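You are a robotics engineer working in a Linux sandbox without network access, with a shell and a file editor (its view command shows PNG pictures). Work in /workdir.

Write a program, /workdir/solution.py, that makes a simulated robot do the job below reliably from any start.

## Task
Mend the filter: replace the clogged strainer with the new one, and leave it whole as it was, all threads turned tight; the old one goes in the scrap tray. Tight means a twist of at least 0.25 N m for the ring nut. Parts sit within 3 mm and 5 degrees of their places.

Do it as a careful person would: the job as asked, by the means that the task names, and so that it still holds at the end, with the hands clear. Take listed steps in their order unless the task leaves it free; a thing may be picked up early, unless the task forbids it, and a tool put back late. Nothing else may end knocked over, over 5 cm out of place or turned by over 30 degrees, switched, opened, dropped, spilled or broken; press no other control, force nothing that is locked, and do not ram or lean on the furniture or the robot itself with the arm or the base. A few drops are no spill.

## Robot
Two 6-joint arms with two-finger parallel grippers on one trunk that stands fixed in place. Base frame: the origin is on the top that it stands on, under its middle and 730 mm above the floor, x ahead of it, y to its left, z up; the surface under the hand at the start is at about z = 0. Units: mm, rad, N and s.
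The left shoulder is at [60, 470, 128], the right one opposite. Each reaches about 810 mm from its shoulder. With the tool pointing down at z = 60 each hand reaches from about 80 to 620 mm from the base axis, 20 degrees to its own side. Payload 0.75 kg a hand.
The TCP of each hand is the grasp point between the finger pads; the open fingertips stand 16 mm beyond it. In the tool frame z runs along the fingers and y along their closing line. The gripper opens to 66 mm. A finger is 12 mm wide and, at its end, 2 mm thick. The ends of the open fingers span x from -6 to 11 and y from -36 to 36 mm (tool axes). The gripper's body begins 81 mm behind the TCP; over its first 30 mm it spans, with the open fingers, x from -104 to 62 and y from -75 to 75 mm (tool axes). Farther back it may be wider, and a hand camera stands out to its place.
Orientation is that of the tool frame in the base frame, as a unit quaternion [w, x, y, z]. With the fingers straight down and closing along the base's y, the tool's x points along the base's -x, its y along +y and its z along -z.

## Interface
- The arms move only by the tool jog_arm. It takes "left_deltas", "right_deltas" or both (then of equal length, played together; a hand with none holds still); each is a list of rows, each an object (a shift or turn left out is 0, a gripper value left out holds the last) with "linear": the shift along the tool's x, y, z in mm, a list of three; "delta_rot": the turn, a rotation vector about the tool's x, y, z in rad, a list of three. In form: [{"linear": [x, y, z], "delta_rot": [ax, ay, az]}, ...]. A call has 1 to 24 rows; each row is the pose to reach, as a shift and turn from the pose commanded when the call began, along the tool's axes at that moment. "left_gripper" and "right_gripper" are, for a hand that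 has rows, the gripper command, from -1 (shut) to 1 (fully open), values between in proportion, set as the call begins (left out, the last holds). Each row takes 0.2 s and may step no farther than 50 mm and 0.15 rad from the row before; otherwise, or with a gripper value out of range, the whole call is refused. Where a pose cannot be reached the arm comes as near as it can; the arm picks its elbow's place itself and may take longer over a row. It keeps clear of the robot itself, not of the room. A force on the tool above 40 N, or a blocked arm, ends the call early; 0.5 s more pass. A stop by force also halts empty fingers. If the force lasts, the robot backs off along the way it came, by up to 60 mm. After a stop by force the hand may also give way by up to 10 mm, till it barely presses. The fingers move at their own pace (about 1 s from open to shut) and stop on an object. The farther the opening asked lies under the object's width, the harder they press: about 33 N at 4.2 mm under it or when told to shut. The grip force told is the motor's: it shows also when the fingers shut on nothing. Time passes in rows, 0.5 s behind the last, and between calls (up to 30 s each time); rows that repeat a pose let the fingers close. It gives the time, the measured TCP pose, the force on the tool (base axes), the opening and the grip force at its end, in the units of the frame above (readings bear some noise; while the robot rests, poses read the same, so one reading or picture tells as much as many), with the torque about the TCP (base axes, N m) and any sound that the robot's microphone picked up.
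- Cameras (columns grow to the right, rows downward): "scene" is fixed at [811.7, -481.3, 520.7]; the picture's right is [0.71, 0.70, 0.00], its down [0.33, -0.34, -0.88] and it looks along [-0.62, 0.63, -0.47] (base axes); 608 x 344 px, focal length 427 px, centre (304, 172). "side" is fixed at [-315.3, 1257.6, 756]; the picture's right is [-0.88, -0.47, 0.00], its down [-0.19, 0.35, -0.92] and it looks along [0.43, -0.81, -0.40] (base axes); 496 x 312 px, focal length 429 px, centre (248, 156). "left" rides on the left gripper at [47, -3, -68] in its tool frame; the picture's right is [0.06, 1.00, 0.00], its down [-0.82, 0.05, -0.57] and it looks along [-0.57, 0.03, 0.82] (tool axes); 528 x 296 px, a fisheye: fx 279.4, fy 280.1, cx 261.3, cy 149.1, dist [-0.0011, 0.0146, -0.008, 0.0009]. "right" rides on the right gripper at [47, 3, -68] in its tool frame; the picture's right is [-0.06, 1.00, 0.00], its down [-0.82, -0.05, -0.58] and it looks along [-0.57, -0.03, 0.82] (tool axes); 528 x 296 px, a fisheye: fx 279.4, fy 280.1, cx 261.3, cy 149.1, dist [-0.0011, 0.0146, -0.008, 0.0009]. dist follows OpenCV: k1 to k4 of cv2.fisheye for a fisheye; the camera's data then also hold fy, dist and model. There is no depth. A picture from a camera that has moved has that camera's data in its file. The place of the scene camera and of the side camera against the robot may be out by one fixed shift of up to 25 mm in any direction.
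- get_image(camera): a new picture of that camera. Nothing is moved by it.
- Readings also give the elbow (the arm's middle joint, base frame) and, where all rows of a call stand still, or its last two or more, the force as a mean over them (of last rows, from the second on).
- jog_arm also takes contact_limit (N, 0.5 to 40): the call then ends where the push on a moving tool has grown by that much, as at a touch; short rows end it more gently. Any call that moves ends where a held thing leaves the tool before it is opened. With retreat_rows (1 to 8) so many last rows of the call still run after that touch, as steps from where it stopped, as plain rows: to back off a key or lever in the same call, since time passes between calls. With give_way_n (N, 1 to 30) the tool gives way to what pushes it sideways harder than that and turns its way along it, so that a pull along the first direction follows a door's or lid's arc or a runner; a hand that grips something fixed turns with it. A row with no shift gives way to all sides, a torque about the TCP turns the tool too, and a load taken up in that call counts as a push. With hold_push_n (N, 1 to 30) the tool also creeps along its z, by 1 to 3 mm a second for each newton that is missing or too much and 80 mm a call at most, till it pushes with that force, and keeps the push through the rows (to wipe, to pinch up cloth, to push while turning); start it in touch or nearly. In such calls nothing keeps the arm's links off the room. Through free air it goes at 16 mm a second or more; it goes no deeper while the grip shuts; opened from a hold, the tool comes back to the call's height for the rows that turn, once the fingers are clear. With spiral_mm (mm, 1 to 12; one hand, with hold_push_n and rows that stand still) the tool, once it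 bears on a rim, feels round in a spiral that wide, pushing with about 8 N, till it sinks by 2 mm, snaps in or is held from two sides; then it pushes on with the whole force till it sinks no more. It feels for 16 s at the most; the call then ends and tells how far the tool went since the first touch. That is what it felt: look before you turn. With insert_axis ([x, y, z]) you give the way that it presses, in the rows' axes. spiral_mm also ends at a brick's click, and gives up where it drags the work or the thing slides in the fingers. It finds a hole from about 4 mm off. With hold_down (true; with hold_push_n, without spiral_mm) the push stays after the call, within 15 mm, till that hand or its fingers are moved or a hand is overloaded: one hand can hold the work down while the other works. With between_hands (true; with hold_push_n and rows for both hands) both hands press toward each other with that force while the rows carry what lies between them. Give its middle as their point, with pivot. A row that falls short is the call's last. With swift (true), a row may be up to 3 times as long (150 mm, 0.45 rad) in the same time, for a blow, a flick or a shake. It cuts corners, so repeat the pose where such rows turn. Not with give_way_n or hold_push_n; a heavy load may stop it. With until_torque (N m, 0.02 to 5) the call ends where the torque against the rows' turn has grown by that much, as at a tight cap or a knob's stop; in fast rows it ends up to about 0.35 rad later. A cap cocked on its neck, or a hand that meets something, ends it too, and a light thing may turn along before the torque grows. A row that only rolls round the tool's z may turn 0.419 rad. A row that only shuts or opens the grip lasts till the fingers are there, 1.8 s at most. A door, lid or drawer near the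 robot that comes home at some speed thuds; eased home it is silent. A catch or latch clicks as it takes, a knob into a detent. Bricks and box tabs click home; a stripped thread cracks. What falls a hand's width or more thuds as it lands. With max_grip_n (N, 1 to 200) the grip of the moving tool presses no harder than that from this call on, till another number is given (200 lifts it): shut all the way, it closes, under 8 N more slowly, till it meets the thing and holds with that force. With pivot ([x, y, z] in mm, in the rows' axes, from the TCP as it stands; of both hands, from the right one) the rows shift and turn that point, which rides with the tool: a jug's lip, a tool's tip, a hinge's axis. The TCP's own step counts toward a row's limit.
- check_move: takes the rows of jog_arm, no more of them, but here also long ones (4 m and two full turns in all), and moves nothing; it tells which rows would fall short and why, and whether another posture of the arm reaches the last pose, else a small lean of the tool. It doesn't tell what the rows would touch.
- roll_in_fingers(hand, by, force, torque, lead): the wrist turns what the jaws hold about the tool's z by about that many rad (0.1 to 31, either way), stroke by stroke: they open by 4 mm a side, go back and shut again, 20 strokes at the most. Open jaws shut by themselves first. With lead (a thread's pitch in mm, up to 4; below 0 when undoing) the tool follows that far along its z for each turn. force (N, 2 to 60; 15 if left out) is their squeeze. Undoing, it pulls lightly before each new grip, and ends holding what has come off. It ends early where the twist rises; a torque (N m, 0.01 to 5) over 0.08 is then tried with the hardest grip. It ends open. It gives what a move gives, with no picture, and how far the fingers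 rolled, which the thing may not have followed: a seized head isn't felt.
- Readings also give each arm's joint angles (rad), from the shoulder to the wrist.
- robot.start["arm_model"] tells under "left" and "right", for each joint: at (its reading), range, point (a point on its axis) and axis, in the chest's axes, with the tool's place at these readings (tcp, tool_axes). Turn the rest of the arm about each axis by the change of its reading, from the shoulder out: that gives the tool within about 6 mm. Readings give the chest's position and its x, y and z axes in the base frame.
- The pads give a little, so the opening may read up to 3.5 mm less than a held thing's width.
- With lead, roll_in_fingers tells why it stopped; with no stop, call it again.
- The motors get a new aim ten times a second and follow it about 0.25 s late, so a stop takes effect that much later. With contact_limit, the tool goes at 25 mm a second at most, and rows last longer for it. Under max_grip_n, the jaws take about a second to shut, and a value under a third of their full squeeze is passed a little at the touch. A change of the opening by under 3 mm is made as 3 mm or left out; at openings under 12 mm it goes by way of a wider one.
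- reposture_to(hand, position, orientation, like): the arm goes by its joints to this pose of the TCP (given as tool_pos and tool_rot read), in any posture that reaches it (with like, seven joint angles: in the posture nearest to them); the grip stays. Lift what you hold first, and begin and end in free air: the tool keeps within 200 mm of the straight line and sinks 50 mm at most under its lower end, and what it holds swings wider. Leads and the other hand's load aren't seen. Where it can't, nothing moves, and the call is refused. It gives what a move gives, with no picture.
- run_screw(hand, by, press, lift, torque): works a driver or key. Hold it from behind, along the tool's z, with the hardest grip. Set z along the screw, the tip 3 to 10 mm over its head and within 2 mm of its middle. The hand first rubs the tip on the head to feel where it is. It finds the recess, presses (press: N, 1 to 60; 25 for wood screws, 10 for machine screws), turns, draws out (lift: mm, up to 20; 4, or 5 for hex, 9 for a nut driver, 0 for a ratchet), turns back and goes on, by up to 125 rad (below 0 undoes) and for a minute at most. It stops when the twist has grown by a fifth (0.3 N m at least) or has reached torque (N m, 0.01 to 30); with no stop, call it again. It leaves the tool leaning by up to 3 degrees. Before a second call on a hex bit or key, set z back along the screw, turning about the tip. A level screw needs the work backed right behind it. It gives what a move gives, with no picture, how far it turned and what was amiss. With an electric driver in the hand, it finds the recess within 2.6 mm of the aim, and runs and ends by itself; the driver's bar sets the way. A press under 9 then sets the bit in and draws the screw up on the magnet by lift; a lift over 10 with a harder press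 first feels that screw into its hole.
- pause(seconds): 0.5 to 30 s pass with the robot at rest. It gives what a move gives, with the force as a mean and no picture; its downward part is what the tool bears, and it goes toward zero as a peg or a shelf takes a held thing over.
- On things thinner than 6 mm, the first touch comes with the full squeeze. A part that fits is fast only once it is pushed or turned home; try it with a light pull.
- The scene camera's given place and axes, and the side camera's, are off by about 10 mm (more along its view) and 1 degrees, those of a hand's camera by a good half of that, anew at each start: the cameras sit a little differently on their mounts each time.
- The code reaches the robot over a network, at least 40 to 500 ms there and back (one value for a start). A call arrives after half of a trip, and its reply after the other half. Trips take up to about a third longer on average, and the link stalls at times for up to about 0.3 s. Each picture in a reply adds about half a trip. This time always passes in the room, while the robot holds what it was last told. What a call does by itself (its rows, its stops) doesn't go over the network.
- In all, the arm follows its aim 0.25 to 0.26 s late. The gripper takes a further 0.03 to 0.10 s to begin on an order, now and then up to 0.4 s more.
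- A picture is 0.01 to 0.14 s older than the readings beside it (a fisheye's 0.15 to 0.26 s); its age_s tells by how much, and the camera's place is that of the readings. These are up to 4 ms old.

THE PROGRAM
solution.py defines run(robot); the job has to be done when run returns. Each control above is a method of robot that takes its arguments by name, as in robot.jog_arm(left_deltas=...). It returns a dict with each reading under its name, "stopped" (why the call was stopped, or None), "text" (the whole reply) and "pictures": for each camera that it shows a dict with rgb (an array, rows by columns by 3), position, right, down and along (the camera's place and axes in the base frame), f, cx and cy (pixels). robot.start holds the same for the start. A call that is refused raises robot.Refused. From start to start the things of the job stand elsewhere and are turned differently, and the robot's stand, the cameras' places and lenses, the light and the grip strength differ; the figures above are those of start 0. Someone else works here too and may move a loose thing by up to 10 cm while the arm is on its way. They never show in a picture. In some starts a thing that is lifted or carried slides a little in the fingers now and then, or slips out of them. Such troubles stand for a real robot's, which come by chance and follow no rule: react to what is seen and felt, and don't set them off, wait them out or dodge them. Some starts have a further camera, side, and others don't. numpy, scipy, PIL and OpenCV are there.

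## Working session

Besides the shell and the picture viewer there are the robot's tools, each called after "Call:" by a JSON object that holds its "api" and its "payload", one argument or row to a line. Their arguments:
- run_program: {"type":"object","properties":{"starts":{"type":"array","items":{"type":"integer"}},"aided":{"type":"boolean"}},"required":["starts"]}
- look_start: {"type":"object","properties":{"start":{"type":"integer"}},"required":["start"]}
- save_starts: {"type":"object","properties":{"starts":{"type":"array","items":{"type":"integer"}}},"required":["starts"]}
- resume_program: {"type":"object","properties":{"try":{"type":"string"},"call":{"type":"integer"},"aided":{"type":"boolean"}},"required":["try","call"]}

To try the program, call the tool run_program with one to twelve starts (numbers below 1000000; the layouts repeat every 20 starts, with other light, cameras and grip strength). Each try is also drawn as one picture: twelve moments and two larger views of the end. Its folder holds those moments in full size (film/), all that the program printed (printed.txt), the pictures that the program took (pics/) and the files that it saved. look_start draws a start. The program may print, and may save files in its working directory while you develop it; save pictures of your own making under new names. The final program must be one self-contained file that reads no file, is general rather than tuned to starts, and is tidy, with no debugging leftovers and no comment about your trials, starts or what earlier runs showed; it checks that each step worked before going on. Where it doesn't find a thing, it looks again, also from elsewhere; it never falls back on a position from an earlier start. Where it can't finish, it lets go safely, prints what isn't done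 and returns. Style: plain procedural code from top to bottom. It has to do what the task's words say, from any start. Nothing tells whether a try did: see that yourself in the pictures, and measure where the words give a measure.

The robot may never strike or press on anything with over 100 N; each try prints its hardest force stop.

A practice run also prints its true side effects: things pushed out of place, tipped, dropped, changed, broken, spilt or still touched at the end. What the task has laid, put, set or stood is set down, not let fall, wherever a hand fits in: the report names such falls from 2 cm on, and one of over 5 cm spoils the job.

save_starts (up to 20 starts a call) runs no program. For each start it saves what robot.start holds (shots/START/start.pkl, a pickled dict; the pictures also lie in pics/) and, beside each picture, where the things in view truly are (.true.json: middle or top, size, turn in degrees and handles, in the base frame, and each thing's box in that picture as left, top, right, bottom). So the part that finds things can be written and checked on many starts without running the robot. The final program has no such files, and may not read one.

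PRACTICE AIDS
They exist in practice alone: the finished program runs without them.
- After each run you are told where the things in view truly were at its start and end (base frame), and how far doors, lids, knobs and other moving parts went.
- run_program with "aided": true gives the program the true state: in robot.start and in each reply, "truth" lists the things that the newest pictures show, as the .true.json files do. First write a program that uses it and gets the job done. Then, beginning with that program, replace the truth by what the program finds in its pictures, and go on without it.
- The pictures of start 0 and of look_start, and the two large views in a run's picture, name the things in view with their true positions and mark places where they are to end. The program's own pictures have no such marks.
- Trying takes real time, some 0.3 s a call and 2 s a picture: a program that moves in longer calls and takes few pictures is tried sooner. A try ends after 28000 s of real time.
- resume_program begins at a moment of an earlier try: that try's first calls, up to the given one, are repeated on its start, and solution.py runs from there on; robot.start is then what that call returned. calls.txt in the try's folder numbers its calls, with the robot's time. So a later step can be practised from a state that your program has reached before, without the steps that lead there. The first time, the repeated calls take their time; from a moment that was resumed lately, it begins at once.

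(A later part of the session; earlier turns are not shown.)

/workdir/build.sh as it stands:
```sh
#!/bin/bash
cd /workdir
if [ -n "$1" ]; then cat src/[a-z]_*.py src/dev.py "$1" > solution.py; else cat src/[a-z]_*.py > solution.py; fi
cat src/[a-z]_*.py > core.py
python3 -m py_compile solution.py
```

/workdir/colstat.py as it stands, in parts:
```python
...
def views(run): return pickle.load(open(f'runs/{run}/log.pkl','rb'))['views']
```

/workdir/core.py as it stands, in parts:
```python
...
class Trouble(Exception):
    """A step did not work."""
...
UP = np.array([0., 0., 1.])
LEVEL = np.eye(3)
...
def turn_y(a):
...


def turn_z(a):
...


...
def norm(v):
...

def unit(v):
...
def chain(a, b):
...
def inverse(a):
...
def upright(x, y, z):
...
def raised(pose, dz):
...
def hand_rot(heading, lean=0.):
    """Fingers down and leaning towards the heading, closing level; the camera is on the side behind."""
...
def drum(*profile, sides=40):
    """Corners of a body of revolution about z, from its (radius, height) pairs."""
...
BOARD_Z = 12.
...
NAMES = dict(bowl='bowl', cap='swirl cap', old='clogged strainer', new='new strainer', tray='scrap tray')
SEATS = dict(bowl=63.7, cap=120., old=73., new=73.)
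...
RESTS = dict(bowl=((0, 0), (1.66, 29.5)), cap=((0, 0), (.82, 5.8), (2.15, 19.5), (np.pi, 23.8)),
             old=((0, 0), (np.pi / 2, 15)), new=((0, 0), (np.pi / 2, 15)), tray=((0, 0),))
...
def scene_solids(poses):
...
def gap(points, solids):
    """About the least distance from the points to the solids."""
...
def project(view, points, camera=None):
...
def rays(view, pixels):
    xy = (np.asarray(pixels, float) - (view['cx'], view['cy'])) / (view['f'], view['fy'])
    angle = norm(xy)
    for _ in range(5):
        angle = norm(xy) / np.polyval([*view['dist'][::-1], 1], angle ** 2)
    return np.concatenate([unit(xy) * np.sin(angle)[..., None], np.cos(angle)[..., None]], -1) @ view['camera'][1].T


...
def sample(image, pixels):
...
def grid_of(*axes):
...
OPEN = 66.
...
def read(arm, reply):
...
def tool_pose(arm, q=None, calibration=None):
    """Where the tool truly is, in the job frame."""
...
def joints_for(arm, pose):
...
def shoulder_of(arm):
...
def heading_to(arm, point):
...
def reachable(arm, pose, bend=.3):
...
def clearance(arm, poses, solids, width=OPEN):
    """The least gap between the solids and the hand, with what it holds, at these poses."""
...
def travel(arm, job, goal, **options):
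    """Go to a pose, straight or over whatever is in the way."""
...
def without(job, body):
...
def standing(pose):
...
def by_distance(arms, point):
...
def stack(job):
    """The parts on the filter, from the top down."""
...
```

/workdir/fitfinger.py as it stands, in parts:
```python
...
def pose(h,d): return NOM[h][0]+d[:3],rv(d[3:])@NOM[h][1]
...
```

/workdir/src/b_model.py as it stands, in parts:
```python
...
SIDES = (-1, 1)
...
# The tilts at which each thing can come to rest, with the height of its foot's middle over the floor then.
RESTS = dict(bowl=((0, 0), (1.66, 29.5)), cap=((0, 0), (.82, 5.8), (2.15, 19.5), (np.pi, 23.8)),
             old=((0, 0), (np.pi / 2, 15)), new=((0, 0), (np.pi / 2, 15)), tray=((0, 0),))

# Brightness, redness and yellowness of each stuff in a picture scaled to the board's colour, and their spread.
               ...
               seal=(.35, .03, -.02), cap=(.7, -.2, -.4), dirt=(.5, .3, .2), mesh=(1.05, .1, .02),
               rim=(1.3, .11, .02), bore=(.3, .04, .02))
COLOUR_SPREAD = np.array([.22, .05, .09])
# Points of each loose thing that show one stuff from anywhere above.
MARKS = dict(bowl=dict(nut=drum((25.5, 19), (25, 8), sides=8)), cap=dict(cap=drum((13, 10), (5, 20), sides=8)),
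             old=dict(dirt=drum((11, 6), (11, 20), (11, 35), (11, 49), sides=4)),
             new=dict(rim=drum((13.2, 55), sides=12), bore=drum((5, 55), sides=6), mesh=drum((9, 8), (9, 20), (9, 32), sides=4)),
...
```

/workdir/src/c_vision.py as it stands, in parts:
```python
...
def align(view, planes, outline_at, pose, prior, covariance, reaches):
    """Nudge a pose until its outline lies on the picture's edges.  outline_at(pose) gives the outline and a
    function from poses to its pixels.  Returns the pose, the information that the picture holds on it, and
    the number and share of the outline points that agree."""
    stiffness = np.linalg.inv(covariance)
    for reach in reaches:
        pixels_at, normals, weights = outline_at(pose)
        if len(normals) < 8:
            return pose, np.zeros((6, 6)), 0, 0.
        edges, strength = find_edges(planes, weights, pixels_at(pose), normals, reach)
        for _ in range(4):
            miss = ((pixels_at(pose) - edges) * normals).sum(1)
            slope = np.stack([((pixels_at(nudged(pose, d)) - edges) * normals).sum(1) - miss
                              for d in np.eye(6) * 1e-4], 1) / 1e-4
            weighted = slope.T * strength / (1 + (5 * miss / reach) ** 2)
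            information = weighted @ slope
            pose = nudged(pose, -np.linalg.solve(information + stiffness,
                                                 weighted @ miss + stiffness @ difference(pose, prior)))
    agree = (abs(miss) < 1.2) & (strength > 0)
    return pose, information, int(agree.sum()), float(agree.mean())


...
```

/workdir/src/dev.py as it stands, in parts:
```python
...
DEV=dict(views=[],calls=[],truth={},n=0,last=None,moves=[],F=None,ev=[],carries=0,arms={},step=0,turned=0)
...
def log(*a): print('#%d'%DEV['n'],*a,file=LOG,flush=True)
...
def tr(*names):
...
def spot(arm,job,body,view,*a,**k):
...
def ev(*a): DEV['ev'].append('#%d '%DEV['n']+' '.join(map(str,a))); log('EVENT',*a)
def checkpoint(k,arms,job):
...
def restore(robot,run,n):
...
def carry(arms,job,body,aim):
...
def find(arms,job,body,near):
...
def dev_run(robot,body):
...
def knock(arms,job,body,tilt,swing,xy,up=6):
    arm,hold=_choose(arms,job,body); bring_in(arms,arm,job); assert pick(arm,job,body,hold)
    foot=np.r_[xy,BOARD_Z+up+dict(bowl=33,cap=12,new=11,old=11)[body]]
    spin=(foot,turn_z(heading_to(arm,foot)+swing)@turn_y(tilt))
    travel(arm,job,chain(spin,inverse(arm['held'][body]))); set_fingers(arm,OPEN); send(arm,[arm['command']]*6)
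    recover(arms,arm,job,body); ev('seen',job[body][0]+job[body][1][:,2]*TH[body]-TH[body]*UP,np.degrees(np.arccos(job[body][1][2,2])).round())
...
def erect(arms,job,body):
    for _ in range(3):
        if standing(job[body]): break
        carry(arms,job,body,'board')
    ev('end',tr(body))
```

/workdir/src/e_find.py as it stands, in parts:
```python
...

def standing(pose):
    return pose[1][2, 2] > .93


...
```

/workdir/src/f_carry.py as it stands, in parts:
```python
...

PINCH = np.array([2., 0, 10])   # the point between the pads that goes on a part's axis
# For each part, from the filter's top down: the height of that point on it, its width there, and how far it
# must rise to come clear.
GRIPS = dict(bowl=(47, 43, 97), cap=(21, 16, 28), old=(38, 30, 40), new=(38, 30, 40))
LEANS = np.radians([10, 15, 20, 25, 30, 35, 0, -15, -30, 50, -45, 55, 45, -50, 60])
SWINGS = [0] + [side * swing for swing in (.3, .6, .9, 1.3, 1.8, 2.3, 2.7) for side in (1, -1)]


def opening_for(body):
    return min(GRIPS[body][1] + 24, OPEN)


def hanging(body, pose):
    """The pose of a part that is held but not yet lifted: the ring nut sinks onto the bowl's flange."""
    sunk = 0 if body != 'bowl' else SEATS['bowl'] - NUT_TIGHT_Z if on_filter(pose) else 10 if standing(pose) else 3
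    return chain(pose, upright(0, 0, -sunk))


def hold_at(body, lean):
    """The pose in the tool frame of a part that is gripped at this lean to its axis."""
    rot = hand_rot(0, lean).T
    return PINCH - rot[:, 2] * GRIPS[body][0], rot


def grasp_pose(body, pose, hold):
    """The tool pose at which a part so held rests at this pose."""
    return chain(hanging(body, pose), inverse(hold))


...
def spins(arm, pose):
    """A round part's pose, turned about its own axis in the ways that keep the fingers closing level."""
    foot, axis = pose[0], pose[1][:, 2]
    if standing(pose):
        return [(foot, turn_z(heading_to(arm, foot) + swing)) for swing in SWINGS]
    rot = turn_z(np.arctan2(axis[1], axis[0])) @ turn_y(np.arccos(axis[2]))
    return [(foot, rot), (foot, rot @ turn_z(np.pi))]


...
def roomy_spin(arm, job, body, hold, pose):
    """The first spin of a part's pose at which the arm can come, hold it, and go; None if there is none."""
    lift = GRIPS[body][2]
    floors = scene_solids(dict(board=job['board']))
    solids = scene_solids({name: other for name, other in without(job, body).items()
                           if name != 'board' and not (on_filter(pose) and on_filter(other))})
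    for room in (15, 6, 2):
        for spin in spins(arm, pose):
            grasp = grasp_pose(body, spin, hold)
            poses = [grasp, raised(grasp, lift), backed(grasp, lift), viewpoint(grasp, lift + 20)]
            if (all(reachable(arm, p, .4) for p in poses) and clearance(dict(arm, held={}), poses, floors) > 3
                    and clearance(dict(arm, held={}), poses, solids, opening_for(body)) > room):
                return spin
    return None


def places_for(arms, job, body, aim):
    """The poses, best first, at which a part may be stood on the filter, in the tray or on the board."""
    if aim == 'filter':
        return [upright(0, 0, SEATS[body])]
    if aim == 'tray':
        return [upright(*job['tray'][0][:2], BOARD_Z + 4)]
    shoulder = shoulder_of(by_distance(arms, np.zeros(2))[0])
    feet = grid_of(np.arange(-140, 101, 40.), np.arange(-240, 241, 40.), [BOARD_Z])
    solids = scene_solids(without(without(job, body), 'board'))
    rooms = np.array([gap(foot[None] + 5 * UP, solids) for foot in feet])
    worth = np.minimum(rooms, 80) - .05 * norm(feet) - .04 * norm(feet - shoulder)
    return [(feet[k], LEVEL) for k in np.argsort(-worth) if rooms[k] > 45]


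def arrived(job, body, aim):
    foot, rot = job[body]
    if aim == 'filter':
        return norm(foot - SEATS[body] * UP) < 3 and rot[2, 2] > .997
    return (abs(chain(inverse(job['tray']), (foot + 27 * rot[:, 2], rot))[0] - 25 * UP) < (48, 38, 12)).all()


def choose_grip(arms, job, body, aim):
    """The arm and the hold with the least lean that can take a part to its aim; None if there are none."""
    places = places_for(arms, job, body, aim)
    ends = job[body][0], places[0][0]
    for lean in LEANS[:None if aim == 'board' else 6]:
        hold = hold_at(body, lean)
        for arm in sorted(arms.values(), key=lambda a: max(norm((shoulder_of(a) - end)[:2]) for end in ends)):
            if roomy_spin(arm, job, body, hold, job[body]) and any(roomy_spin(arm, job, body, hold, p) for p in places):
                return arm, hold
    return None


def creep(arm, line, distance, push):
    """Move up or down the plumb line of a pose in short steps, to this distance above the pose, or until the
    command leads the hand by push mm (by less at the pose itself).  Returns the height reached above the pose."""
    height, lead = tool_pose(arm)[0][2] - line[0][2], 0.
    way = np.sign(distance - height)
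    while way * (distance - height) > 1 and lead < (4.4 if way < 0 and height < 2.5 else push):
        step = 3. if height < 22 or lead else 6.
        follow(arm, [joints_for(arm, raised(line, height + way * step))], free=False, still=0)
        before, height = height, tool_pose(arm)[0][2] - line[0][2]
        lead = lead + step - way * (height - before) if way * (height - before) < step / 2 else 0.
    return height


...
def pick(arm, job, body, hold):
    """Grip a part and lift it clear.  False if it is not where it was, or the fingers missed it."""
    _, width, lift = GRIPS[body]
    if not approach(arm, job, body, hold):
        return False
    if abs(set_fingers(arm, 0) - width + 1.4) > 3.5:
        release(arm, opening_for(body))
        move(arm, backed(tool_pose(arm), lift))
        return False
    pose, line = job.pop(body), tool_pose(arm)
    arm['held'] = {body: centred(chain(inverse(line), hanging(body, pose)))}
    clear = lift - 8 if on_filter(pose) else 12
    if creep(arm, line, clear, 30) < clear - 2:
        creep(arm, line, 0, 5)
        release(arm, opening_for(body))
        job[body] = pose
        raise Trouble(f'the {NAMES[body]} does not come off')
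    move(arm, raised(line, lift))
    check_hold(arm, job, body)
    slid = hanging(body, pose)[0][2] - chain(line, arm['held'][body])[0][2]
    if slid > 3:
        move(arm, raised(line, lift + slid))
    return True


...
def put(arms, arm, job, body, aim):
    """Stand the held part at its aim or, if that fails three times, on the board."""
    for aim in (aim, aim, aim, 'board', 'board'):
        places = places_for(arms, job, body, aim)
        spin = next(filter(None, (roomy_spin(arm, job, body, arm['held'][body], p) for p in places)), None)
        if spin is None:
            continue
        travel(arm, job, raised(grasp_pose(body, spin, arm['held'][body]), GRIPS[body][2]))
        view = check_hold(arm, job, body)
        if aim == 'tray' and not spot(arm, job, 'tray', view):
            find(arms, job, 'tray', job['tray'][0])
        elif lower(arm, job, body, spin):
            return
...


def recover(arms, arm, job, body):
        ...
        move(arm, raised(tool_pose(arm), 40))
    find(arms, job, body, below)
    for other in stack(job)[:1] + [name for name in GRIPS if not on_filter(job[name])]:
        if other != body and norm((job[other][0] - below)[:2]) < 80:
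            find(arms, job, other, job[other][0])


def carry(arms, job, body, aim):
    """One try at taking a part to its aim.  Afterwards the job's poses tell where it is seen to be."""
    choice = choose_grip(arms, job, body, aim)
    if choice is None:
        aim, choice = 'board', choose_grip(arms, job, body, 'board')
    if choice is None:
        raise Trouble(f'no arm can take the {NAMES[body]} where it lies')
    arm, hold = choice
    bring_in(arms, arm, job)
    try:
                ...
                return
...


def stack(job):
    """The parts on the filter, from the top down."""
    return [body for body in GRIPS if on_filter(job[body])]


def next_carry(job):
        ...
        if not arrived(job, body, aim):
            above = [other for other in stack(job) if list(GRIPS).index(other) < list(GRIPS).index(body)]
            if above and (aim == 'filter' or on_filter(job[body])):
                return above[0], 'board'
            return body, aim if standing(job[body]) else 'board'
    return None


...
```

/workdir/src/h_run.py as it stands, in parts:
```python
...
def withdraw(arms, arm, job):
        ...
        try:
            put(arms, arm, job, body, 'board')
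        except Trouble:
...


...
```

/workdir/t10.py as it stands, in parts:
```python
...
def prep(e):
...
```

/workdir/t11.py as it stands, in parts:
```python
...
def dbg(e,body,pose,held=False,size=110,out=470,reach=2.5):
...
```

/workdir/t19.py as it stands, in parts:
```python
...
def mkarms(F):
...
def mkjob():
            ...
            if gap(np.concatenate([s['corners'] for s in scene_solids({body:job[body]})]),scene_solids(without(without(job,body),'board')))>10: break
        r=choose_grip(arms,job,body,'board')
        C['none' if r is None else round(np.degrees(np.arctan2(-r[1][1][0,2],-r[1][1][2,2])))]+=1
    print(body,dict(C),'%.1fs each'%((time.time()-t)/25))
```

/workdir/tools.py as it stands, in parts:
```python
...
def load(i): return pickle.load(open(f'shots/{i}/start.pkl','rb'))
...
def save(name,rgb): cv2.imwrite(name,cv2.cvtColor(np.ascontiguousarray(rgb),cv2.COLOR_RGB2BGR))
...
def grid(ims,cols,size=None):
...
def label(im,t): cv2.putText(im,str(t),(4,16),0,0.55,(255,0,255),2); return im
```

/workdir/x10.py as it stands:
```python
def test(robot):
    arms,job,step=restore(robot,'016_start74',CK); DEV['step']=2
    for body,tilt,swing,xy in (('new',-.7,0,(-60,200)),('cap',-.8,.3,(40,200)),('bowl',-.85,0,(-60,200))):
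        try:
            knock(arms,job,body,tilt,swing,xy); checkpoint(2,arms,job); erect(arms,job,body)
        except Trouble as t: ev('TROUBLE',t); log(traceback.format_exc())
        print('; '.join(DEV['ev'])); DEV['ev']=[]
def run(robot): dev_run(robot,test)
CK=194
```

```bash
cd /workdir && python3 - <<'E'
p='src/f_carry.py'; s=open(p).read()
def rep(a,b):
    global s
    assert s.count(a)==1,a
    s=s.replace(a,b)
rep("LEANS = np.radians([10, 15, 20, 25, 30, 35, 0, -15, -30, 50, -45, 55, 45, -50, 60])","LEANS = np.radians(np.r_[10:65:5, 5:-65:-5, 100, -80, 85, -95, 115, -70])")
rep("for lean in LEANS[:None if aim == 'board' else 6]:","for lean in LEANS[:6] if aim in ('filter', 'tray') else LEANS:")
open(p,'w').write(s)
E
./build.sh x10.py; cat > t20.py <<'E'
from t19 import *
for body in ('new','bowl','cap'):
  for flip in (0,np.pi):
    out=[]
    for d in range(250,600,40):
        arms=mkarms((325,20)); job=mkjob(); job['bowl']=upright(-160,-100,12); job['cap']=upright(-160,-200,12); arm=arms['left']; sh=shoulder_of(arm); az=-1.2
        foot=sh*(1,1,0)+d*np.array([np.cos(az),np.sin(az),0]); del job['head']; job['new']=upright(0,-100,12)
        tilt,h=RESTS[body][1]; job[body]=(foot+(12+h)*UP,turn_z(az+flip)@turn_y(tilt))
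        ok=[round(np.degrees(l)) for l in LEANS if roomy_spin(arm,job,body,hold_at(body,l),job[body])]
        up=[round(np.degrees(l)) for l in LEANS if roomy_spin(arm,job,body,hold_at(body,l),(foot+12*UP,LEVEL))]
        out.append('%d:%s|%s'%(d,(min(ok),max(ok)) if ok else '-',(min(up),max(up))))
    print(body,flip>0,*out)
E
python3 t20.py
```

```text
new False 250:(50, 115)|(-60, 60) 290:(45, 115)|(-60, 60) 330:(50, 115)|(-60, 60) 370:(55, 115)|(-60, 60) 410:(60, 115)|(-60, 60) 450:(85, 115)|(-60, 60) 490:(85, 115)|(-50, 60) 530:(100, 115)|(-50, 60) 570:(100, 115)|(-55, 60)
new True 250:(-95, -70)|(-60, 60) 290:(-95, -70)|(-60, 60) 330:(-95, -70)|(-60, 60) 370:(-95, -70)|(-60, 60) 410:(-95, -70)|(-60, 60) 450:(-95, -70)|(-60, 60) 490:(-95, -60)|(-50, 60) 530:(-95, -60)|(-50, 60) 570:(-95, -55)|(-55, 60)
bowl False 250:(55, 115)|(-55, 60) 290:(60, 115)|(-55, 60) 330:(85, 115)|(-55, 60) 370:(85, 115)|(-55, 60) 410:(85, 115)|(-55, 60) 450:(85, 115)|(-55, 60) 490:(100, 115)|(-55, 60) 530:(115, 115)|(-50, 60) 570:-|(-50, 60)
bowl True 250:(-95, -80)|(-55, 60) 290:(-95, -70)|(-55, 60) 330:(-95, -70)|(-55, 60) 370:(-95, -70)|(-55, 60) 410:(-95, -70)|(-55, 60) 450:(-95, -70)|(-55, 60) 490:(-95, -70)|(-55, 60) 530:(-95, -70)|(-50, 60) 570:(-95, -60)|(-50, 60)
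cap False 250:(0, 60)|(-50, 55) 290:(5, 60)|(-50, 55) 330:(0, 60)|(-50, 55) 370:(5, 60)|(-50, 55) 410:(15, 60)|(-50, 55) 450:(25, 60)|(-50, 50) 490:(30, 60)|(-45, 50) 530:(40, 60)|(-45, 50) 570:(60, 85)|(-45, 50)
cap True 250:(-80, -20)|(-50, 55) 290:(-80, -20)|(-50, 55) 330:(-80, -20)|(-50, 55) 370:(-80, -20)|(-50, 55) 410:(-80, -20)|(-50, 55) 450:(-80, -20)|(-50, 50) 490:(-70, -15)|(-45, 50) 530:(-60, -15)|(-45, 50) 570:(-50, -10)|(-45, 50)
```

```bash
cd /workdir && python3 - <<'E'
p='src/f_carry.py'; s=open(p).read()
def rep(a,b):
    global s
    assert s.count(a)==1,a
    s=s.replace(a,b)
a=s.index("def places_for"); b=s.index("def arrived")
s=s[:a]+'''def places_for(arms, job, body, aim):
    """The poses, best first, for a part on the filter, in the tray, standing on the board, or lying there so
    that an arm can stand it up."""
    if aim == 'filter':
        return [upright(0, 0, SEATS[body])]
    if aim == 'tray':
        return [upright(*job['tray'][0][:2], BOARD_Z + 4)]
    solids = scene_solids(without(without(job, body), 'board'))
    feet = grid_of(np.arange(-140, 101, 40.), np.arange(-240, 241, 40.), [BOARD_Z])
    rooms = np.array([gap(foot[None] + 5 * UP, solids) for foot in feet])
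    worth = np.minimum(rooms, 80) - .05 * norm(feet) - .04 * norm(feet - shoulder_of(by_distance(arms, np.zeros(2))[0]))
    feet = [feet[k] for k in np.argsort(-worth) if rooms[k] > (45 if aim == 'board' else 65)]
    if aim == 'board':
        return [(foot, LEVEL) for foot in feet]
    tilt, height = RESTS[body][1]
    rots = [turn_z(heading_to(by_distance(arms, foot)[0], foot)) @ turn_y(tilt) for foot in feet]
    poses = [(foot + height * UP - 30 * rot[:, 2] * (1, 1, 0), rot) for foot, rot in zip(feet, rots)]
    return [pose for pose in poses if choose_grip(arms, {**job, body: pose}, body, 'board')]


'''+s[b:]
rep('''    ends = job[body][0], places[0][0]
''','''    ends = [job[body][0]] + [foot for foot, _ in places[:1]]
''')
rep('''    choice = choose_grip(arms, job, body, aim)
    if choice is None:
        aim, choice = 'board', choose_grip(arms, job, body, 'board')
    if choice is None:
        raise Trouble(f'no arm can take the {NAMES[body]} where it lies')
''','''    for aim in (aim, 'board', 'lying'):
        choice = choose_grip(arms, job, body, aim)
        if choice:
            break
    else:
        raise Trouble(f'no arm can take the {NAMES[body]} where it lies')
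''')
open(p,'w').write(s)
E
./build.sh x10.py; sed -i "s/r=choose_grip(arms,job,body,'board')/r=choose_grip(arms,job,body,'board'); tag=''\n        if r is None: r=choose_grip(arms,job,body,'lying'); tag='L'/; s/C\['none' if r is None else round(np.degrees(np.arctan2(-r\[1\]\[1\]\[0,2\],-r\[1\]\[1\]\[2,2\])))\]+=1/C['none' if r is None else tag+str(round(np.degrees(np.arctan2(-r[1][1][0,2],-r[1][1][2,2]))))]+=1\n        if r is None: print(body,F,xy.round(),round(az,1))/" t19.py; export OMP_NUM_THREADS=1; (python3 t19.py 1 > o1.txt 2>&1 & python3 t19.py 2 > o2.txt 2>&1; wait); cat o1.txt o2.txt
```

```text
new (np.int64(375), np.int64(-30)) [81. -6.] 0.6
new (np.int64(325), np.int64(70)) [-81. 118.] -2.0
new {'60': 5, '50': 3, 'L-95': 1, 'L100': 4, '40': 3, '45': 2, '-45': 1, 'none': 2, '55': 2, '-50': 1, '-60': 1} 2.8s each
bowl (np.int64(275), np.int64(-80)) [ -68. -173.] 0.9
bowl (np.int64(375), np.int64(70)) [-156.  181.] 2.0
bowl {'45': 3, '50': 6, 'L-80': 3, '55': 2, 'L100': 7, 'L-60': 1, 'none': 2, '60': 1} 9.5s each
cap (np.int64(275), np.int64(-30)) [ 103. -122.] 0.7
cap {'10': 5, '25': 1, '55': 4, 'none': 1, 'L60': 2, '15': 3, '40': 4, '20': 3, '-20': 1, '50': 1} 0.6s each
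new (np.int64(375), np.int64(70)) [-38. 119.] -2.5
new (np.int64(375), np.int64(-80)) [105.   5.] -1.1
new (np.int64(375), np.int64(-30)) [-85.  82.] -1.3
new (np.int64(275), np.int64(70)) [  30. -111.] 0.3
new {'-60': 1, 'L100': 8, '40': 3, 'none': 4, '45': 2, '-55': 2, '60': 2, 'L115': 2, 'L-80': 1} 5.9s each
bowl {'45': 3, '50': 4, '55': 6, 'L-60': 2, '60': 3, 'L100': 5, 'L-80': 1, 'L115': 1} 7.2s each
cap (np.int64(325), np.int64(20)) [-83.   9.] 1.4
cap (np.int64(375), np.int64(-80)) [-108.  170.] 2.9
cap {'none': 2, '45': 1, '25': 1, '20': 4, '50': 2, '35': 1, '10': 7, '55': 3, '15': 3, '30': 1} 0.5s each
```

```bash
cd /workdir && python3 - <<'E'
p='src/dev.py'; s=open(p).read()
a=s.index("    foot=np.r_[xy,BOARD_Z+up"); b=s.index("    travel(arm,job,chain(spin")
s=s[:a]+'''    places=sorted([p[0] for p in places_for(arms,job,body,'board')],key=lambda p:norm(p[:2]-xy))
    for foot in places:
        spin=(foot+(up+dict(bowl=33,cap=12,new=11,old=11)[body])*UP,turn_z(heading_to(arm,foot)+swing)@turn_y(tilt)); g=chain(spin,inverse(arm['held'][body]))
        if reachable(arm,g,.4) and reachable(arm,raised(g,60),.4) and clearance(arm,[g],scene_solids(without(job,'board')))>40: break
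'''+s[b:]
open(p,'w').write(s)
E
sed -i "s/(('new',-.7,0,(-60,200)),('cap',-.8,.3,(40,200)),('bowl',-.85,0,(-60,200)))/(('new',.7,0.5,(-60,220)),('cap',-.8,.3,(40,200)),('bowl',.85,0.3,(-120,160)))/" x10.py; ./build.sh x10.py
```

```text
(no output)
```

Call:
{"api": "resume_program", "payload": {
  "try": "016_start74",
  "call": 194,
  "aided": true
}}

```text
start 74: the program ran to its end; ended at 314 s after 26 calls; force stops 0; side effects: none; picture: runs/018_start74/film.png
truly, at the start (base frame, mm): strainer middle [457.0, 68.0, 40.0], turned -71.0 degrees; swirl cap middle [375.0, 70.0, 132.0], turned -90.0 degrees; filter bowl middle [375.0, 70.0, 109.0], turned -90.0 degrees; ring nut middle [375.0, 70.0, 67.0], turned -90.0 degrees; clogged strainer middle [375.0, 70.0, 101.0], turned -90.0 degrees; scrap tray top [415.0, -145.0, 16.0], turned -90.0 degrees; filter head middle [375.0, 70.0, 49.0], turned -90.0 degrees; scrap tray middle [415.0, -145.0, 26.0], turned -90.0 degrees; water filter job board middle [355.0, 70.0, 10.0], turned -90.0 degrees; leaflet middle [637.0, 70.0, 133.0], turned -90.0 degrees
truly, at the end (base frame, mm): strainer middle [458.0, 68.0, 40.0], turned -70.0 degrees; swirl cap middle [356.0, 230.0, 24.0], turned -77.0 degrees; filter bowl middle [236.0, 188.0, 54.0], turned -97.0 degrees; ring nut middle [236.0, 189.0, 23.0], turned -54.0 degrees; clogged strainer middle [415.0, -147.0, 44.0], turned -91.0 degrees; scrap tray top [415.0, -145.0, 16.0], turned -90.0 degrees; filter head middle [375.0, 70.0, 49.0], turned -90.0 degrees; water filter job board middle [355.0, 70.0, 10.0], turned -90.0 degrees; leaflet middle [637.0, 70.0, 133.0], turned -90.0 degrees; scrap tray middle [415.0, -145.0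, 26.0], turned -90.0 degrees
#218 TROUBLE the left hand has no clear way to [-119.0 -261.0   65.0]
FAILED AssertionError() []
0 carries; #220 nopick cap
```

```bash
cd /workdir && cat > t21.py <<'E'
from core import *
import pickle
np.set_printoptions(suppress=True,precision=2)
st=pickle.load(open('runs/016_start74/ck_194.pkl','rb')); arms,job=st['arms'],st['job']; arm=arms['left']; body='new'
arm['held']={body:hold_at(body,.17)}; job.pop(body)
for foot in sorted([p[0] for p in places_for(arms,job,body,'board')],key=lambda p:norm(p[:2]-(-60,220)))[:4]:
    spin=(foot+17*UP,turn_z(heading_to(arm,foot)+.5)@turn_y(.7)); g=chain(spin,inverse(arm['held'][body]))
    print(foot,joints_for(arm,g),joints_for(arm,raised(g,60)),clearance(arm,[g],scene_solids(without(job,'board'))))
E
python3 t21.py; tail -30 runs/018_start74/log.txt | grep -v "^ \|Trace" | cut -c1-200 | head -20
```

```text
[-60. 240.  12.] [-0.4   0.57  1.52 -0.18  1.58 -0.33] [-0.4   0.49  1.43 -0.18  1.75 -0.36] 29.724100815873328
[-100.  240.   12.] [-0.47  0.48  1.66 -0.18  1.53 -0.31] [-0.47  0.39  1.57 -0.18  1.71 -0.34] 38.965597224420144
[-20. 240.  12.] [-0.35  0.67  1.35 -0.19  1.64 -0.35] [-0.35  0.59  1.26 -0.19  1.81 -0.39] 33.42244029190152
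[-100.  200.   12.] [-0.59  0.55  1.55 -0.18  1.57 -0.33] [-0.59  0.46  1.46 -0.18  1.74 -0.36] 31.765999213289398
#218 hold new prior [82.0 -2.0 53.9] [-0.1  0.1] seen (array([82.6, -2.7, 54.7]), array([-0.4,  0.5])) new[82.0 -2.0 54.5] y-71 t0
#218 EVENT TROUBLE the left hand has no clear way to [-119.0 -261.0   65.0]
<run_path>.Trouble: the left hand has no clear way to [-119.0 -261.0   65.0]

#218 pick left cap lean 10
#219   mv l 15 at [-30.0 176.7  93.1] miss [ 1.2 -1.4  5.6] 0.9 w 39.8 Fz -0.3 new[83.0 -2.0 12.5] y-70 t0
#220 look 4 l True at [-29.9 176.8  92.7] corr [ 0.0  0.1 -0.4] [-0.1 -0.0 -0.0]
#220 spot cap False [-18.7 159.6  11.6] cap[-19.0 160.0  12.0] y-77 t0
#220 EVENT nopick cap
AssertionError
```

```bash
cd /workdir && sed -i "s/scene_solids(without(job,'board')))>40/scene_solids(without(job,'board')))>24/" src/dev.py; ./build.sh x10.py
```

```text
(no output)
```

Call:
{"api": "resume_program", "payload": {
  "try": "016_start74",
  "call": 194,
  "aided": true
}}

```text
start 74: the program ran to its end; ended at 446 s after 103 calls; force stops 0; side effects: none; picture: runs/019_start74/film.png
truly, at the start (base frame, mm): strainer middle [457.0, 68.0, 40.0], turned -71.0 degrees; swirl cap middle [375.0, 70.0, 132.0], turned -90.0 degrees; filter bowl middle [375.0, 70.0, 109.0], turned -90.0 degrees; ring nut middle [375.0, 70.0, 67.0], turned -90.0 degrees; clogged strainer middle [375.0, 70.0, 101.0], turned -90.0 degrees; scrap tray top [415.0, -145.0, 16.0], turned -90.0 degrees; filter head middle [375.0, 70.0, 49.0], turned -90.0 degrees; scrap tray middle [415.0, -145.0, 26.0], turned -90.0 degrees; water filter job board middle [355.0, 70.0, 10.0], turned -90.0 degrees; leaflet middle [637.0, 70.0, 133.0], turned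 -90.0 degrees
truly, at the end (base frame, mm): strainer middle [235.0, 308.0, 40.0], turned 22.0 degrees; swirl cap middle [350.0, 191.0, 24.0], turned -59.0 degrees; filter bowl middle [358.0, 278.0, 37.0], turned -113.0 degrees; ring nut middle [324.0, 292.0, 40.0], turned -111.0 degrees; clogged strainer middle [415.0, -147.0, 44.0], turned -91.0 degrees; scrap tray top [415.0, -145.0, 16.0], turned -90.0 degrees; filter head middle [375.0, 70.0, 49.0], turned -90.0 degrees; water filter job board middle [355.0, 70.0, 10.0], turned -90.0 degrees; scrap tray middle [415.0, -145.0, 26.0], turned -90.0 degrees; leaflet middle [637.0, 70.0, 133.0], turned -90.0 degrees
#215 DROP new from [-56.0 238.0  35.0]; #220 found new 2; #220 -> new[-13.0 231.0  -0.5] y-96 t90; #220 seen [-13.0 231.4   0.0] 90.0; #260 end new[-140.0  238.0   12.5] y22 t180
#275 TROUBLE the left hand has no clear way to [-152.0 -221.0   52.0]
FAILED KeyError('cap') ['recover', 'recover', 'stack']
1 carries; #291 MOVED cap [-18.0 159.0] [-25.0 121.0] since 290; #292 DROP bowl from [-59.0 198.0  52.0]; #297 found bowl 2; #297 -> bowl[-51.0 222.0  29.6] y-111 t92
```

```bash
cd /workdir && grep -E "look|spot|pick|hold|put" runs/019_start74/log.txt | cut -c1-170 | sed -n '9,26p;46,60p'; cat > t22.py <<'E'
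from t11 import *
import sys
L=views(sys.argv[1]); ims=[]
for k,body,size in eval(sys.argv[2]):
    e=L[k]; v=prep(e); job=dict(e['job'])
    if body in e['arm']['held']: pose=chain(tool_pose(e['arm']),e['arm']['held'][body])
    else:
        ok=spot(e['arm'],job,body,v,True); pose=job[body]; print(k,body,ok,pose[0].round(1),pose[1][:,2].round(2))
    ims.append(tools.label(dbg(e,body,pose,size=size,out=400),k))
tools.save('v/a.png',tools.grid(ims,4))
E
python3 t22.py 019_start74 "[(4,'new',110),(5,'new',110),(7,'new',110),(8,'new',110),(9,'new',110),(10,'new',110),(-2,'bowl',200),(-1,'bowl',200)]"
```

```text
#212 hold new prior [81.3 -1.9 50.3] [0.3 0.1] seen (array([81.5, -2.0, 50.9]), array([-0.2,  0.3])) new[82.0 -2.0 50.5] y-71 t0
#218 look 4 l True at [-139.6  290.3  241.7] corr [0.1 0.2 0.4] [ 0.0 -0.0 -0.0]
#218 spot new True [ 14.0 228.4  27.0] new[-13.0 231.0  -0.5] y-96 t90
#220 look 5 l True at [-54.1 256.7 153.7] corr [ 0.1 -0.2  0.0] [ 0.0 -0.0 -0.0]
#220 spot new True [ 14.4 228.4  27.5] new[-13.0 231.0  -0.5] y-96 t90
#220 pick left new lean 55
#223 look 6 l True at [-49.6 236.2  95.8] corr [-0.2  0.7 -0.6] [ 0.1 -0.0  0.2]
#223 spot new True [ 14.3 228.0  27.7] new[-13.0 231.0  -0.5] y-96 t90
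#225 look 7 l True at [-39.8 233.3  61.2] corr [-0.2  0.3 -0.2] [0.0 0.0 0.0]
#225 spot new True [ 14.4 228.3  27.3] new[-13.0 231.0  -0.5] y-96 t90
#236 look 8 l True at [-31.2 233.6  34.4] corr [-0.3  0.4 -0.4] [-0.0  0.0 -0.0]
#236 spot new True [ 14.1 228.6  27.0] new[-13.0 231.0  -0.5] y-96 t90
#243 look 9 l True at [-30.0 234.3  74.7] corr [0.1 0.1 0.1] [ 0.0 -0.0  0.0]
#243 hold new prior [ 14.5 229.8  67.2] [-57.0   5.8] seen (array([ 14.8, 229.8,  66.7]), array([-57.0,   5.8])) new[-13.0 232.0  39.5] y-95 t90
#247 look 10 l True at [-149.0  237.5   99.1] corr [ 0.2 -0.2  1.2] [ 0.1 -0.3 -0.0]
#247 hold new prior [-140.2  239.0   54.3] [0.1 0.0] seen (array([-140.1,  239.1,   54.7]), array([-0.7, -0.2])) new[-141.0  238.0   54.5] y23 t179
#255 put new -1.5592304485444188 new[-140.0  238.0   12.5] y22 t180
#260 look 11 l True at [-207.3  229.6   75.2] corr [-0.4  0.1  0.1] [ 0.0 -0.1  0.0]
#295 look 20 l True at [-136.9  260.3  243.2] corr [-0.1 -0.1 -0.0] [-0.0 -0.0  0.0]
#295 spot bowl True [-60.5 225.7  41.3] bowl[-51.0 222.0  29.6] y-111 t92
#297 look 21 l True at [-88.5 248.7 167.6] corr [-0.1  0.2  0.1] [-0.0  0.0 -0.0]
#297 spot bowl True [-60.3 225.5  41.7] bowl[-51.0 222.0  29.6] y-111 t92
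4 new True [ 14.  228.4  27. ] [-0.99  0.1   0.  ]
5 new True [ 14.4 228.4  27.5] [-0.99  0.11  0.  ]
7 new True [-40.3 234.3  27.3] [ 0.99 -0.11 -0.  ]
8 new True [ 14.1 228.6  27. ] [-0.99  0.11  0.  ]
-2 bowl True [-60.5 225.7  41.3] [ 0.94 -0.32 -0.09]
-1 bowl True [-60.3 225.5  41.7] [ 0.94 -0.33 -0.09]
```

View /workdir/v/a.png

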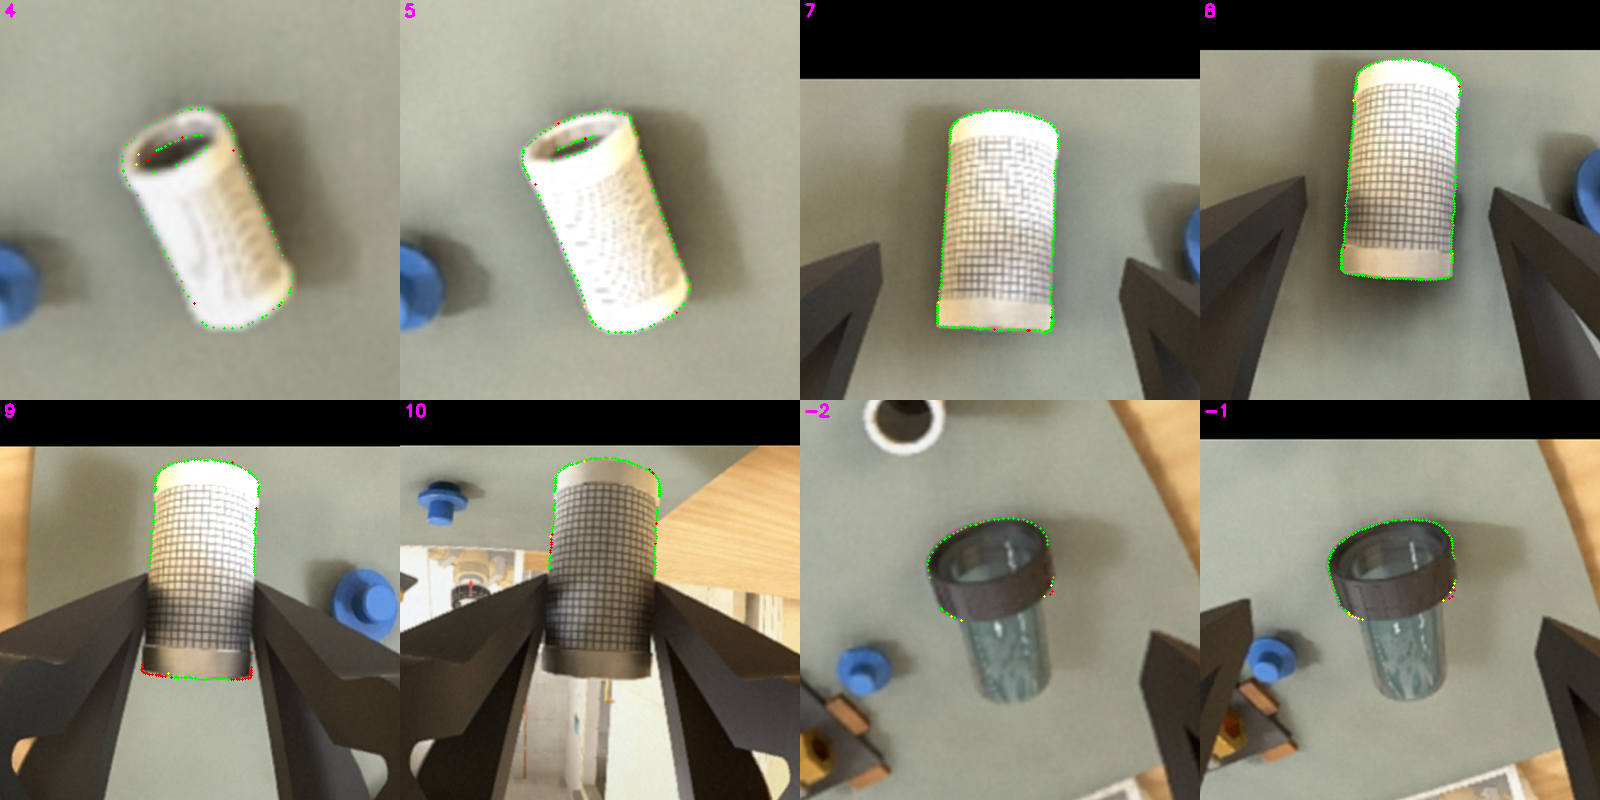

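```bash
cd /workdir && python3 - <<'E'
from t11 import *
L=views('019_start74')
for k in (-1,-2):
    e=L[k]; v=prep(e); job=dict(e['job']); spot(e['arm'],job,'bowl',v,True); p=job['bowl']
    px=project(v,drum((8,45),(8,60),(8,75),sides=6)@p[1].T+p[0]); print(np.percentile(np.stack([sample(v['planes'][...,c],px) for c in range(3)],-1),[20,50,80],axis=0).round(2).tolist())
for r in ('015_start41','015_start43','015_start51','016_start78'):
  for e in [e for e in views(r) if 'bowl' in e['job'] and e['job']['bowl'][0][2]<30 and not e['arm']['held'] and 120<norm(tool_pose(e['arm'])[0]-e['job']['bowl'][0])<190 and norm((tool_pose(e['arm'])[0]-e['job']['bowl'][0])[:2])<60][:1]:
    v=prep(e); p=e['job']['bowl']; px=project(v,drum((8,45),(8,60),(8,75),sides=6)+p[0]); print(np.percentile(np.stack([sample(v['planes'][...,c],px) for c in range(3)],-1),[50],axis=0).round(2).tolist())
E
```

```text
[[0.69, -0.09, -0.05], [0.74, -0.08, -0.04], [0.79, -0.07, -0.03]]
[[0.7, -0.09, -0.06], [0.74, -0.08, -0.04], [0.8, -0.06, -0.04]]
[[0.59, -0.04, -0.04]]
[[0.54, -0.03, -0.04]]
[[0.67, -0.06, -0.07]]
[[0.49, -0.02, -0.01]]
```

```bash
cd /workdir && python3 - <<'E'
def edit(p,*pairs):
    s=open(p).read()
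    for a,b in pairs:
        assert s.count(a)==1,a
        s=s.replace(a,b)
    open(p,'w').write(s)
open('ed.py','w').write('''def edit(p,*pairs):
    s=open(p).read()
    for a,b in pairs:
        assert s.count(a)==1,a
        s=s.replace(a,b)
    open(p,'w').write(s)
''')
edit('src/b_model.py',("bore=(.3, .04, .02))","bore=(.3, .04, .02), tint=(.68, -.07, -.04))"),
 ("MARKS = dict(bowl=dict(nut=drum((25.5, 19), (25, 8), sides=8)), cap=dict(cap=drum((13, 10), (5, 20), sides=8)),\n","MARKS = dict(bowl=dict(nut=drum((25.5, 17), (25, 6), sides=8), tint=drum((8, 45), (8, 60), (8, 75), sides=5)),\n             cap=dict(cap=drum((13, 10), (5, 20), sides=8)),\n"))
edit('src/c_vision.py',("""        for _ in range(4):
            if scores.max(initial=0) > .1:
""","""        least = max(.1, .7 * scores.max(initial=0))
        for _ in range(4):
            if scores.max(initial=0) > least:
"""))
edit('src/f_carry.py',("""    find(arms, job, body, below)
""","""    find(arms, job, body, below)
    foot, rot = job[body]
    if body == 'new' and not standing(job[body]) and norm(foot + 55 * rot[:, 2] - below) < norm(foot - below):
        job[body] = chain(job[body], (55 * UP, turn_y(np.pi)))  # its ends look alike; it fell away from its foot
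"""))
E
cat > x10.py <<'E'
def test(robot):
    arms,job,step=restore(robot,'016_start74',194); DEV['step']=2
    for body,tilt,swing,xy,up in (('bowl',.85,0.3,(-120,160),6),('cap',.7,-.3,(-100,200),6),('cap',.6,.5,(-100,200),70)):
        try:
            knock(arms,job,body,tilt,swing,xy,up); checkpoint(2,arms,job); erect(arms,job,body)
        except Trouble as t: ev('TROUBLE',t); log(traceback.format_exc()); break
        print('; '.join(DEV['ev'])); DEV['ev']=[]
def run(robot): dev_run(robot,test)
E
./build.sh x10.py
```

```text
(no output)
```

Call:
{"api": "resume_program", "payload": {
  "try": "016_start74",
  "call": 194,
  "aided": true
}}

```text
start 74: the program ran to its end; ended at 495 s after 137 calls; force stops 0; side effects: none; picture: runs/020_start74/film.png
truly, at the start (base frame, mm): strainer middle [457.0, 68.0, 40.0], turned -71.0 degrees; swirl cap middle [375.0, 70.0, 132.0], turned -90.0 degrees; filter bowl middle [375.0, 70.0, 109.0], turned -90.0 degrees; ring nut middle [375.0, 70.0, 67.0], turned -90.0 degrees; clogged strainer middle [375.0, 70.0, 101.0], turned -90.0 degrees; scrap tray top [415.0, -145.0, 16.0], turned -90.0 degrees; filter head middle [375.0, 70.0, 49.0], turned -90.0 degrees; scrap tray middle [415.0, -145.0, 26.0], turned -90.0 degrees; water filter job board middle [355.0, 70.0, 10.0], turned -90.0 degrees; leaflet middle [637.0, 70.0, 133.0], turned -90.0 degrees
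truly, at the end (base frame, mm): 
#215 DROP bowl from [-138.0  197.0   52.0]; #220 found bowl 2; #220 -> bowl[-132.0  189.0   29.6] y57 t90; #220 seen [-131.7  189.1   29.2] 95.0; #237 slid bowl None; #273 slid bowl [ -1.0  -1.3 -20.4]; #285 end bowl[-140.0  120.0   12.6] y34 t0
#304 DROP cap from [-19.0 240.0  32.0]; #309 found cap 2; #309 -> cap[-20.0 241.0  12.0] y-66 t0; #309 seen [-18.9 241.1  11.5] 0.0; #309 end cap[-20.0 241.0  12.0] y-66 t0
3 carries; #326 DROP cap from [-99.0 200.0  95.0]; #331 found cap 2; #331 -> cap[-92.0 198.0  94.0] y-57 t32(old); #331 seen [-142.0  215.3   11.3] 180.0; #331 TROUBLE no arm can take the swirl cap where it lies
```

```bash
cd /workdir && cat > e1.py <<'E'
from ed import edit
p='src/f_carry.py'
s=open(p).read()
a=s.index("PINCH = "); b=s.index("def hanging")
s=s[:a]+'''PINCH = np.array([2., 0, 10])   # the point between the pads that goes on a part's axis
PARTS = ('bowl', 'cap', 'old', 'new')                # from the filter's top down
LIFTS = dict(bowl=97, cap=28, old=40, new=40)        # how far each must rise to come clear
OPENINGS = dict(bowl=OPEN, cap=50, old=54, new=54)
LEANS = np.radians(np.r_[10:55:5, 5:-55:-5])
SWINGS = [0] + [side * swing for swing in (.3, .6, .9, 1.3, 1.8, 2.3, 2.7) for side in (1, -1)]


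def pinch_on(body, pose):
    """The height on a part at which it is gripped, and its width there.  An overturned cap is taken by its disc."""
    return dict(bowl=(47, 43), cap=(21, 16) if pose[1][2, 2] > 0 else (10, 32), old=(38, 30), new=(38, 30))[body]


'''+s[b:]
a=s.index("def hold_at"); b=s.index("def grasp_pose")
s=s[:a]+'''def hold_at(height, lean):
    """The pose in the tool frame of a part that is gripped at this height and this lean to its axis."""
    rot = hand_rot(0, lean).T
    return PINCH - rot[:, 2] * height, rot


'''+s[b:]
a=s.index("def places_for"); b=s.index("def arrived")
s=s[:a]+'''def places_for(arms, job, body, aim):
    """The poses, best first, for a part with this aim: 'filter', 'tray', or a way to rest on the board.
    A lying part is laid near a shoulder and pointing away from it, where the wrist can turn it up farthest."""
    if aim == 'filter':
        return [upright(0, 0, SEATS[body])]
    if aim == 'tray':
        return [upright(*job['tray'][0][:2], BOARD_Z + 4)]
    solids = scene_solids(without(without(job, body), 'board'))
    feet = grid_of(np.arange(-140, 101, 40.), np.arange(-240, 241, 40.), [BOARD_Z])
    rooms = np.array([gap(foot[None] + 5 * UP, solids) for foot in feet])
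    if aim == STANDING:
        shoulder = shoulder_of(by_distance(arms, np.zeros(2))[0])
        worth = np.minimum(rooms, 80) - .05 * norm(feet) - .04 * norm(feet - shoulder)
        return [(feet[k], LEVEL) for k in np.argsort(-worth) if rooms[k] > 45]
    tilt, height = aim
    ways = np.array([(foot - shoulder_of(by_distance(arms, foot)[0])) * (1, 1, 0) for foot in feet])
    return [(feet[k] + height * UP - 30 * unit(ways[k]), turn_z(np.arctan2(ways[k, 1], ways[k, 0])) @ turn_y(tilt))
            for k in np.argsort(norm(ways)) if rooms[k] > 60 and norm(ways[k]) < 345]


'''+s[b:]
a=s.index("def choose_grip"); b=s.index("def creep")
s=s[:a]+'''def choose_grip(arms, job, body, aim):
    """The arm and the hold with the least lean that can take a part to its aim; None if there are none."""
    pose, places = job[body], places_for(arms, job, body, aim)
    ends = [pose[0]] + [foot for foot, _ in places[:1]]
    tilts = [0] if standing(pose) else [side * tilt_of(pose) for side in SIDES]
    for lean in LEANS[:6] if aim in ('filter', 'tray') else LEANS:
        for arm in sorted(arms.values(), key=lambda a: max(norm((shoulder_of(a) - end)[:2]) for end in ends)):
            for hold in (hold_at(pinch_on(body, pose)[0], lean + tilt) for tilt in tilts):
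                if roomy_spin(arm, job, body, hold, pose) and any(roomy_spin(arm, job, body, hold, p) for p in places):
                    return arm, hold
    return None


'''+s[b:]
s=s.replace("GRIPS[body][2]","LIFTS[body]").replace("opening_for(body)","OPENINGS[body]")
open(p,'w').write(s)
edit(p,("""    if standing(pose):
        return [(foot, turn_z(heading_to(arm, foot) + swing)) for swing in SWINGS]
    rot = turn_z(np.arctan2(axis[1], axis[0])) @ turn_y(np.arccos(axis[2]))
""","""    if abs(axis[2]) > .93:
        return [(foot, turn_z(heading_to(arm, foot) + swing) @ turn_y(np.pi * (axis[2] < 0))) for swing in SWINGS]
    rot = turn_z(np.arctan2(axis[1], axis[0])) @ turn_y(tilt_of(pose))
"""),("poses, floors) > 3","poses, floors) > 1.5"),
("    _, width, lift = GRIPS[body]\n    if not approach","    width, lift = pinch_on(body, job[body])[1], LIFTS[body]\n    if not approach"),
("for aim in (aim, aim, aim, 'board', 'board'):","for aim in (aim, aim, aim, STANDING, STANDING):"),
("[name for name in GRIPS if not","[name for name in PARTS if not"),
("    for aim in (aim, 'board', 'lying'):\n","    for aim in [aim] + [way for way in RESTS[body] if way[0] < tilt_of(job[body]) + .4]:\n"),
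("[body for body in GRIPS if on_filter","[body for body in PARTS if on_filter"),
("list(GRIPS).index(other) < list(GRIPS).index(body)","PARTS.index(other) < PARTS.index(body)"),
("return above[0], 'board'","return above[0], STANDING"),
("aim if standing(job[body]) else 'board'","aim if standing(job[body]) else STANDING"))
edit('src/h_run.py',("put(arms, arm, job, body, 'board')","put(arms, arm, job, body, STANDING)"))
edit('src/e_find.py',("""def standing(pose):
    return pose[1][2, 2] > .93
""","""def tilt_of(pose):
    return np.arccos(np.clip(pose[1][2, 2], -1, 1))


def standing(pose):
    return tilt_of(pose) < .37
"""))
edit('src/b_model.py',("""RESTS = dict(bowl=((0, 0), (1.66, 29.5)), cap=((0, 0), (.82, 5.8), (2.15, 19.5), (np.pi, 23.8)),
             old=((0, 0), (np.pi / 2, 15)), new=((0, 0), (np.pi / 2, 15)), tray=((0, 0),))
""","""STANDING = (0, 0)
RESTS = dict(bowl=[STANDING, (1.6, 29.3)], cap=[STANDING, (.82, 5.8), (2.15, 19.5), (np.pi, 23.8)],
             old=[STANDING, (np.pi / 2, 15)], new=[STANDING, (np.pi / 2, 15)], tray=[STANDING])
"""))
s=open('src/dev.py').read().replace("body,'board')","body,STANDING)").replace("for _ in range(3):\n        if standing","for _ in range(5):\n        if standing").replace("carry(arms,job,body,STANDING)\n","carry(arms,job,body,STANDING); ev('now',np.degrees(tilt_of(job[body])).round(),tr(body))\n"); open('src/dev.py','w').write(s)
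E
python3 e1.py; ./build.sh x10.py; cat > t23.py <<'E'
from t19 import *
rng=np.random.default_rng(int(sys.argv[1]))
for body,k in (('new',1),('bowl',1),('cap',1),('cap',2),('cap',3)):
    C=collections.Counter(); t=time.time()
    for i in range(20):
        F=(rng.choice([275,325,375]),rng.choice([-80,-30,20,70])); arms=mkarms(F); job=mkjob()
        if F[1]<0: job['cap']=upright(-140,-240,12); job['bowl']=upright(-140,-120,12)
        while True:
            xy=rng.uniform((-170,-200),(110,260)); tilt,h=RESTS[body][k]; az=rng.uniform(-np.pi,np.pi)
            job[body]=(np.r_[xy,12+h],turn_z(az)@turn_y(tilt))
            if gap(np.concatenate([s['corners'] for s in scene_solids({body:job[body]})]),scene_solids(without(without(job,body),'board')))>20: break
        n=0
        while not standing(job[body]) and n<6:
            for aim in [way for way in RESTS[body] if way[0] < tilt_of(job[body]) + .4]:
                r=choose_grip(arms,job,body,aim)
                if r: break
            if not r: n='none%d'%n; break
            job[body]=next(filter(None,(roomy_spin(r[0],job,body,r[1],p) for p in places_for(arms,job,body,aim)))); n+=1
        C[n]+=1
    print(body,k,dict(C),'%.1fs each'%((time.time()-t)/20))
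E
export OMP_NUM_THREADS=1; (python3 t23.py 1 > o1.txt 2>&1 & python3 t23.py 2 > o2.txt 2>&1; wait); cat o1.txt o2.txt
```

```text
Still running in the background as job /tmp/bash_jobs.1000/f27be3c8d821 (pid 4378).
```

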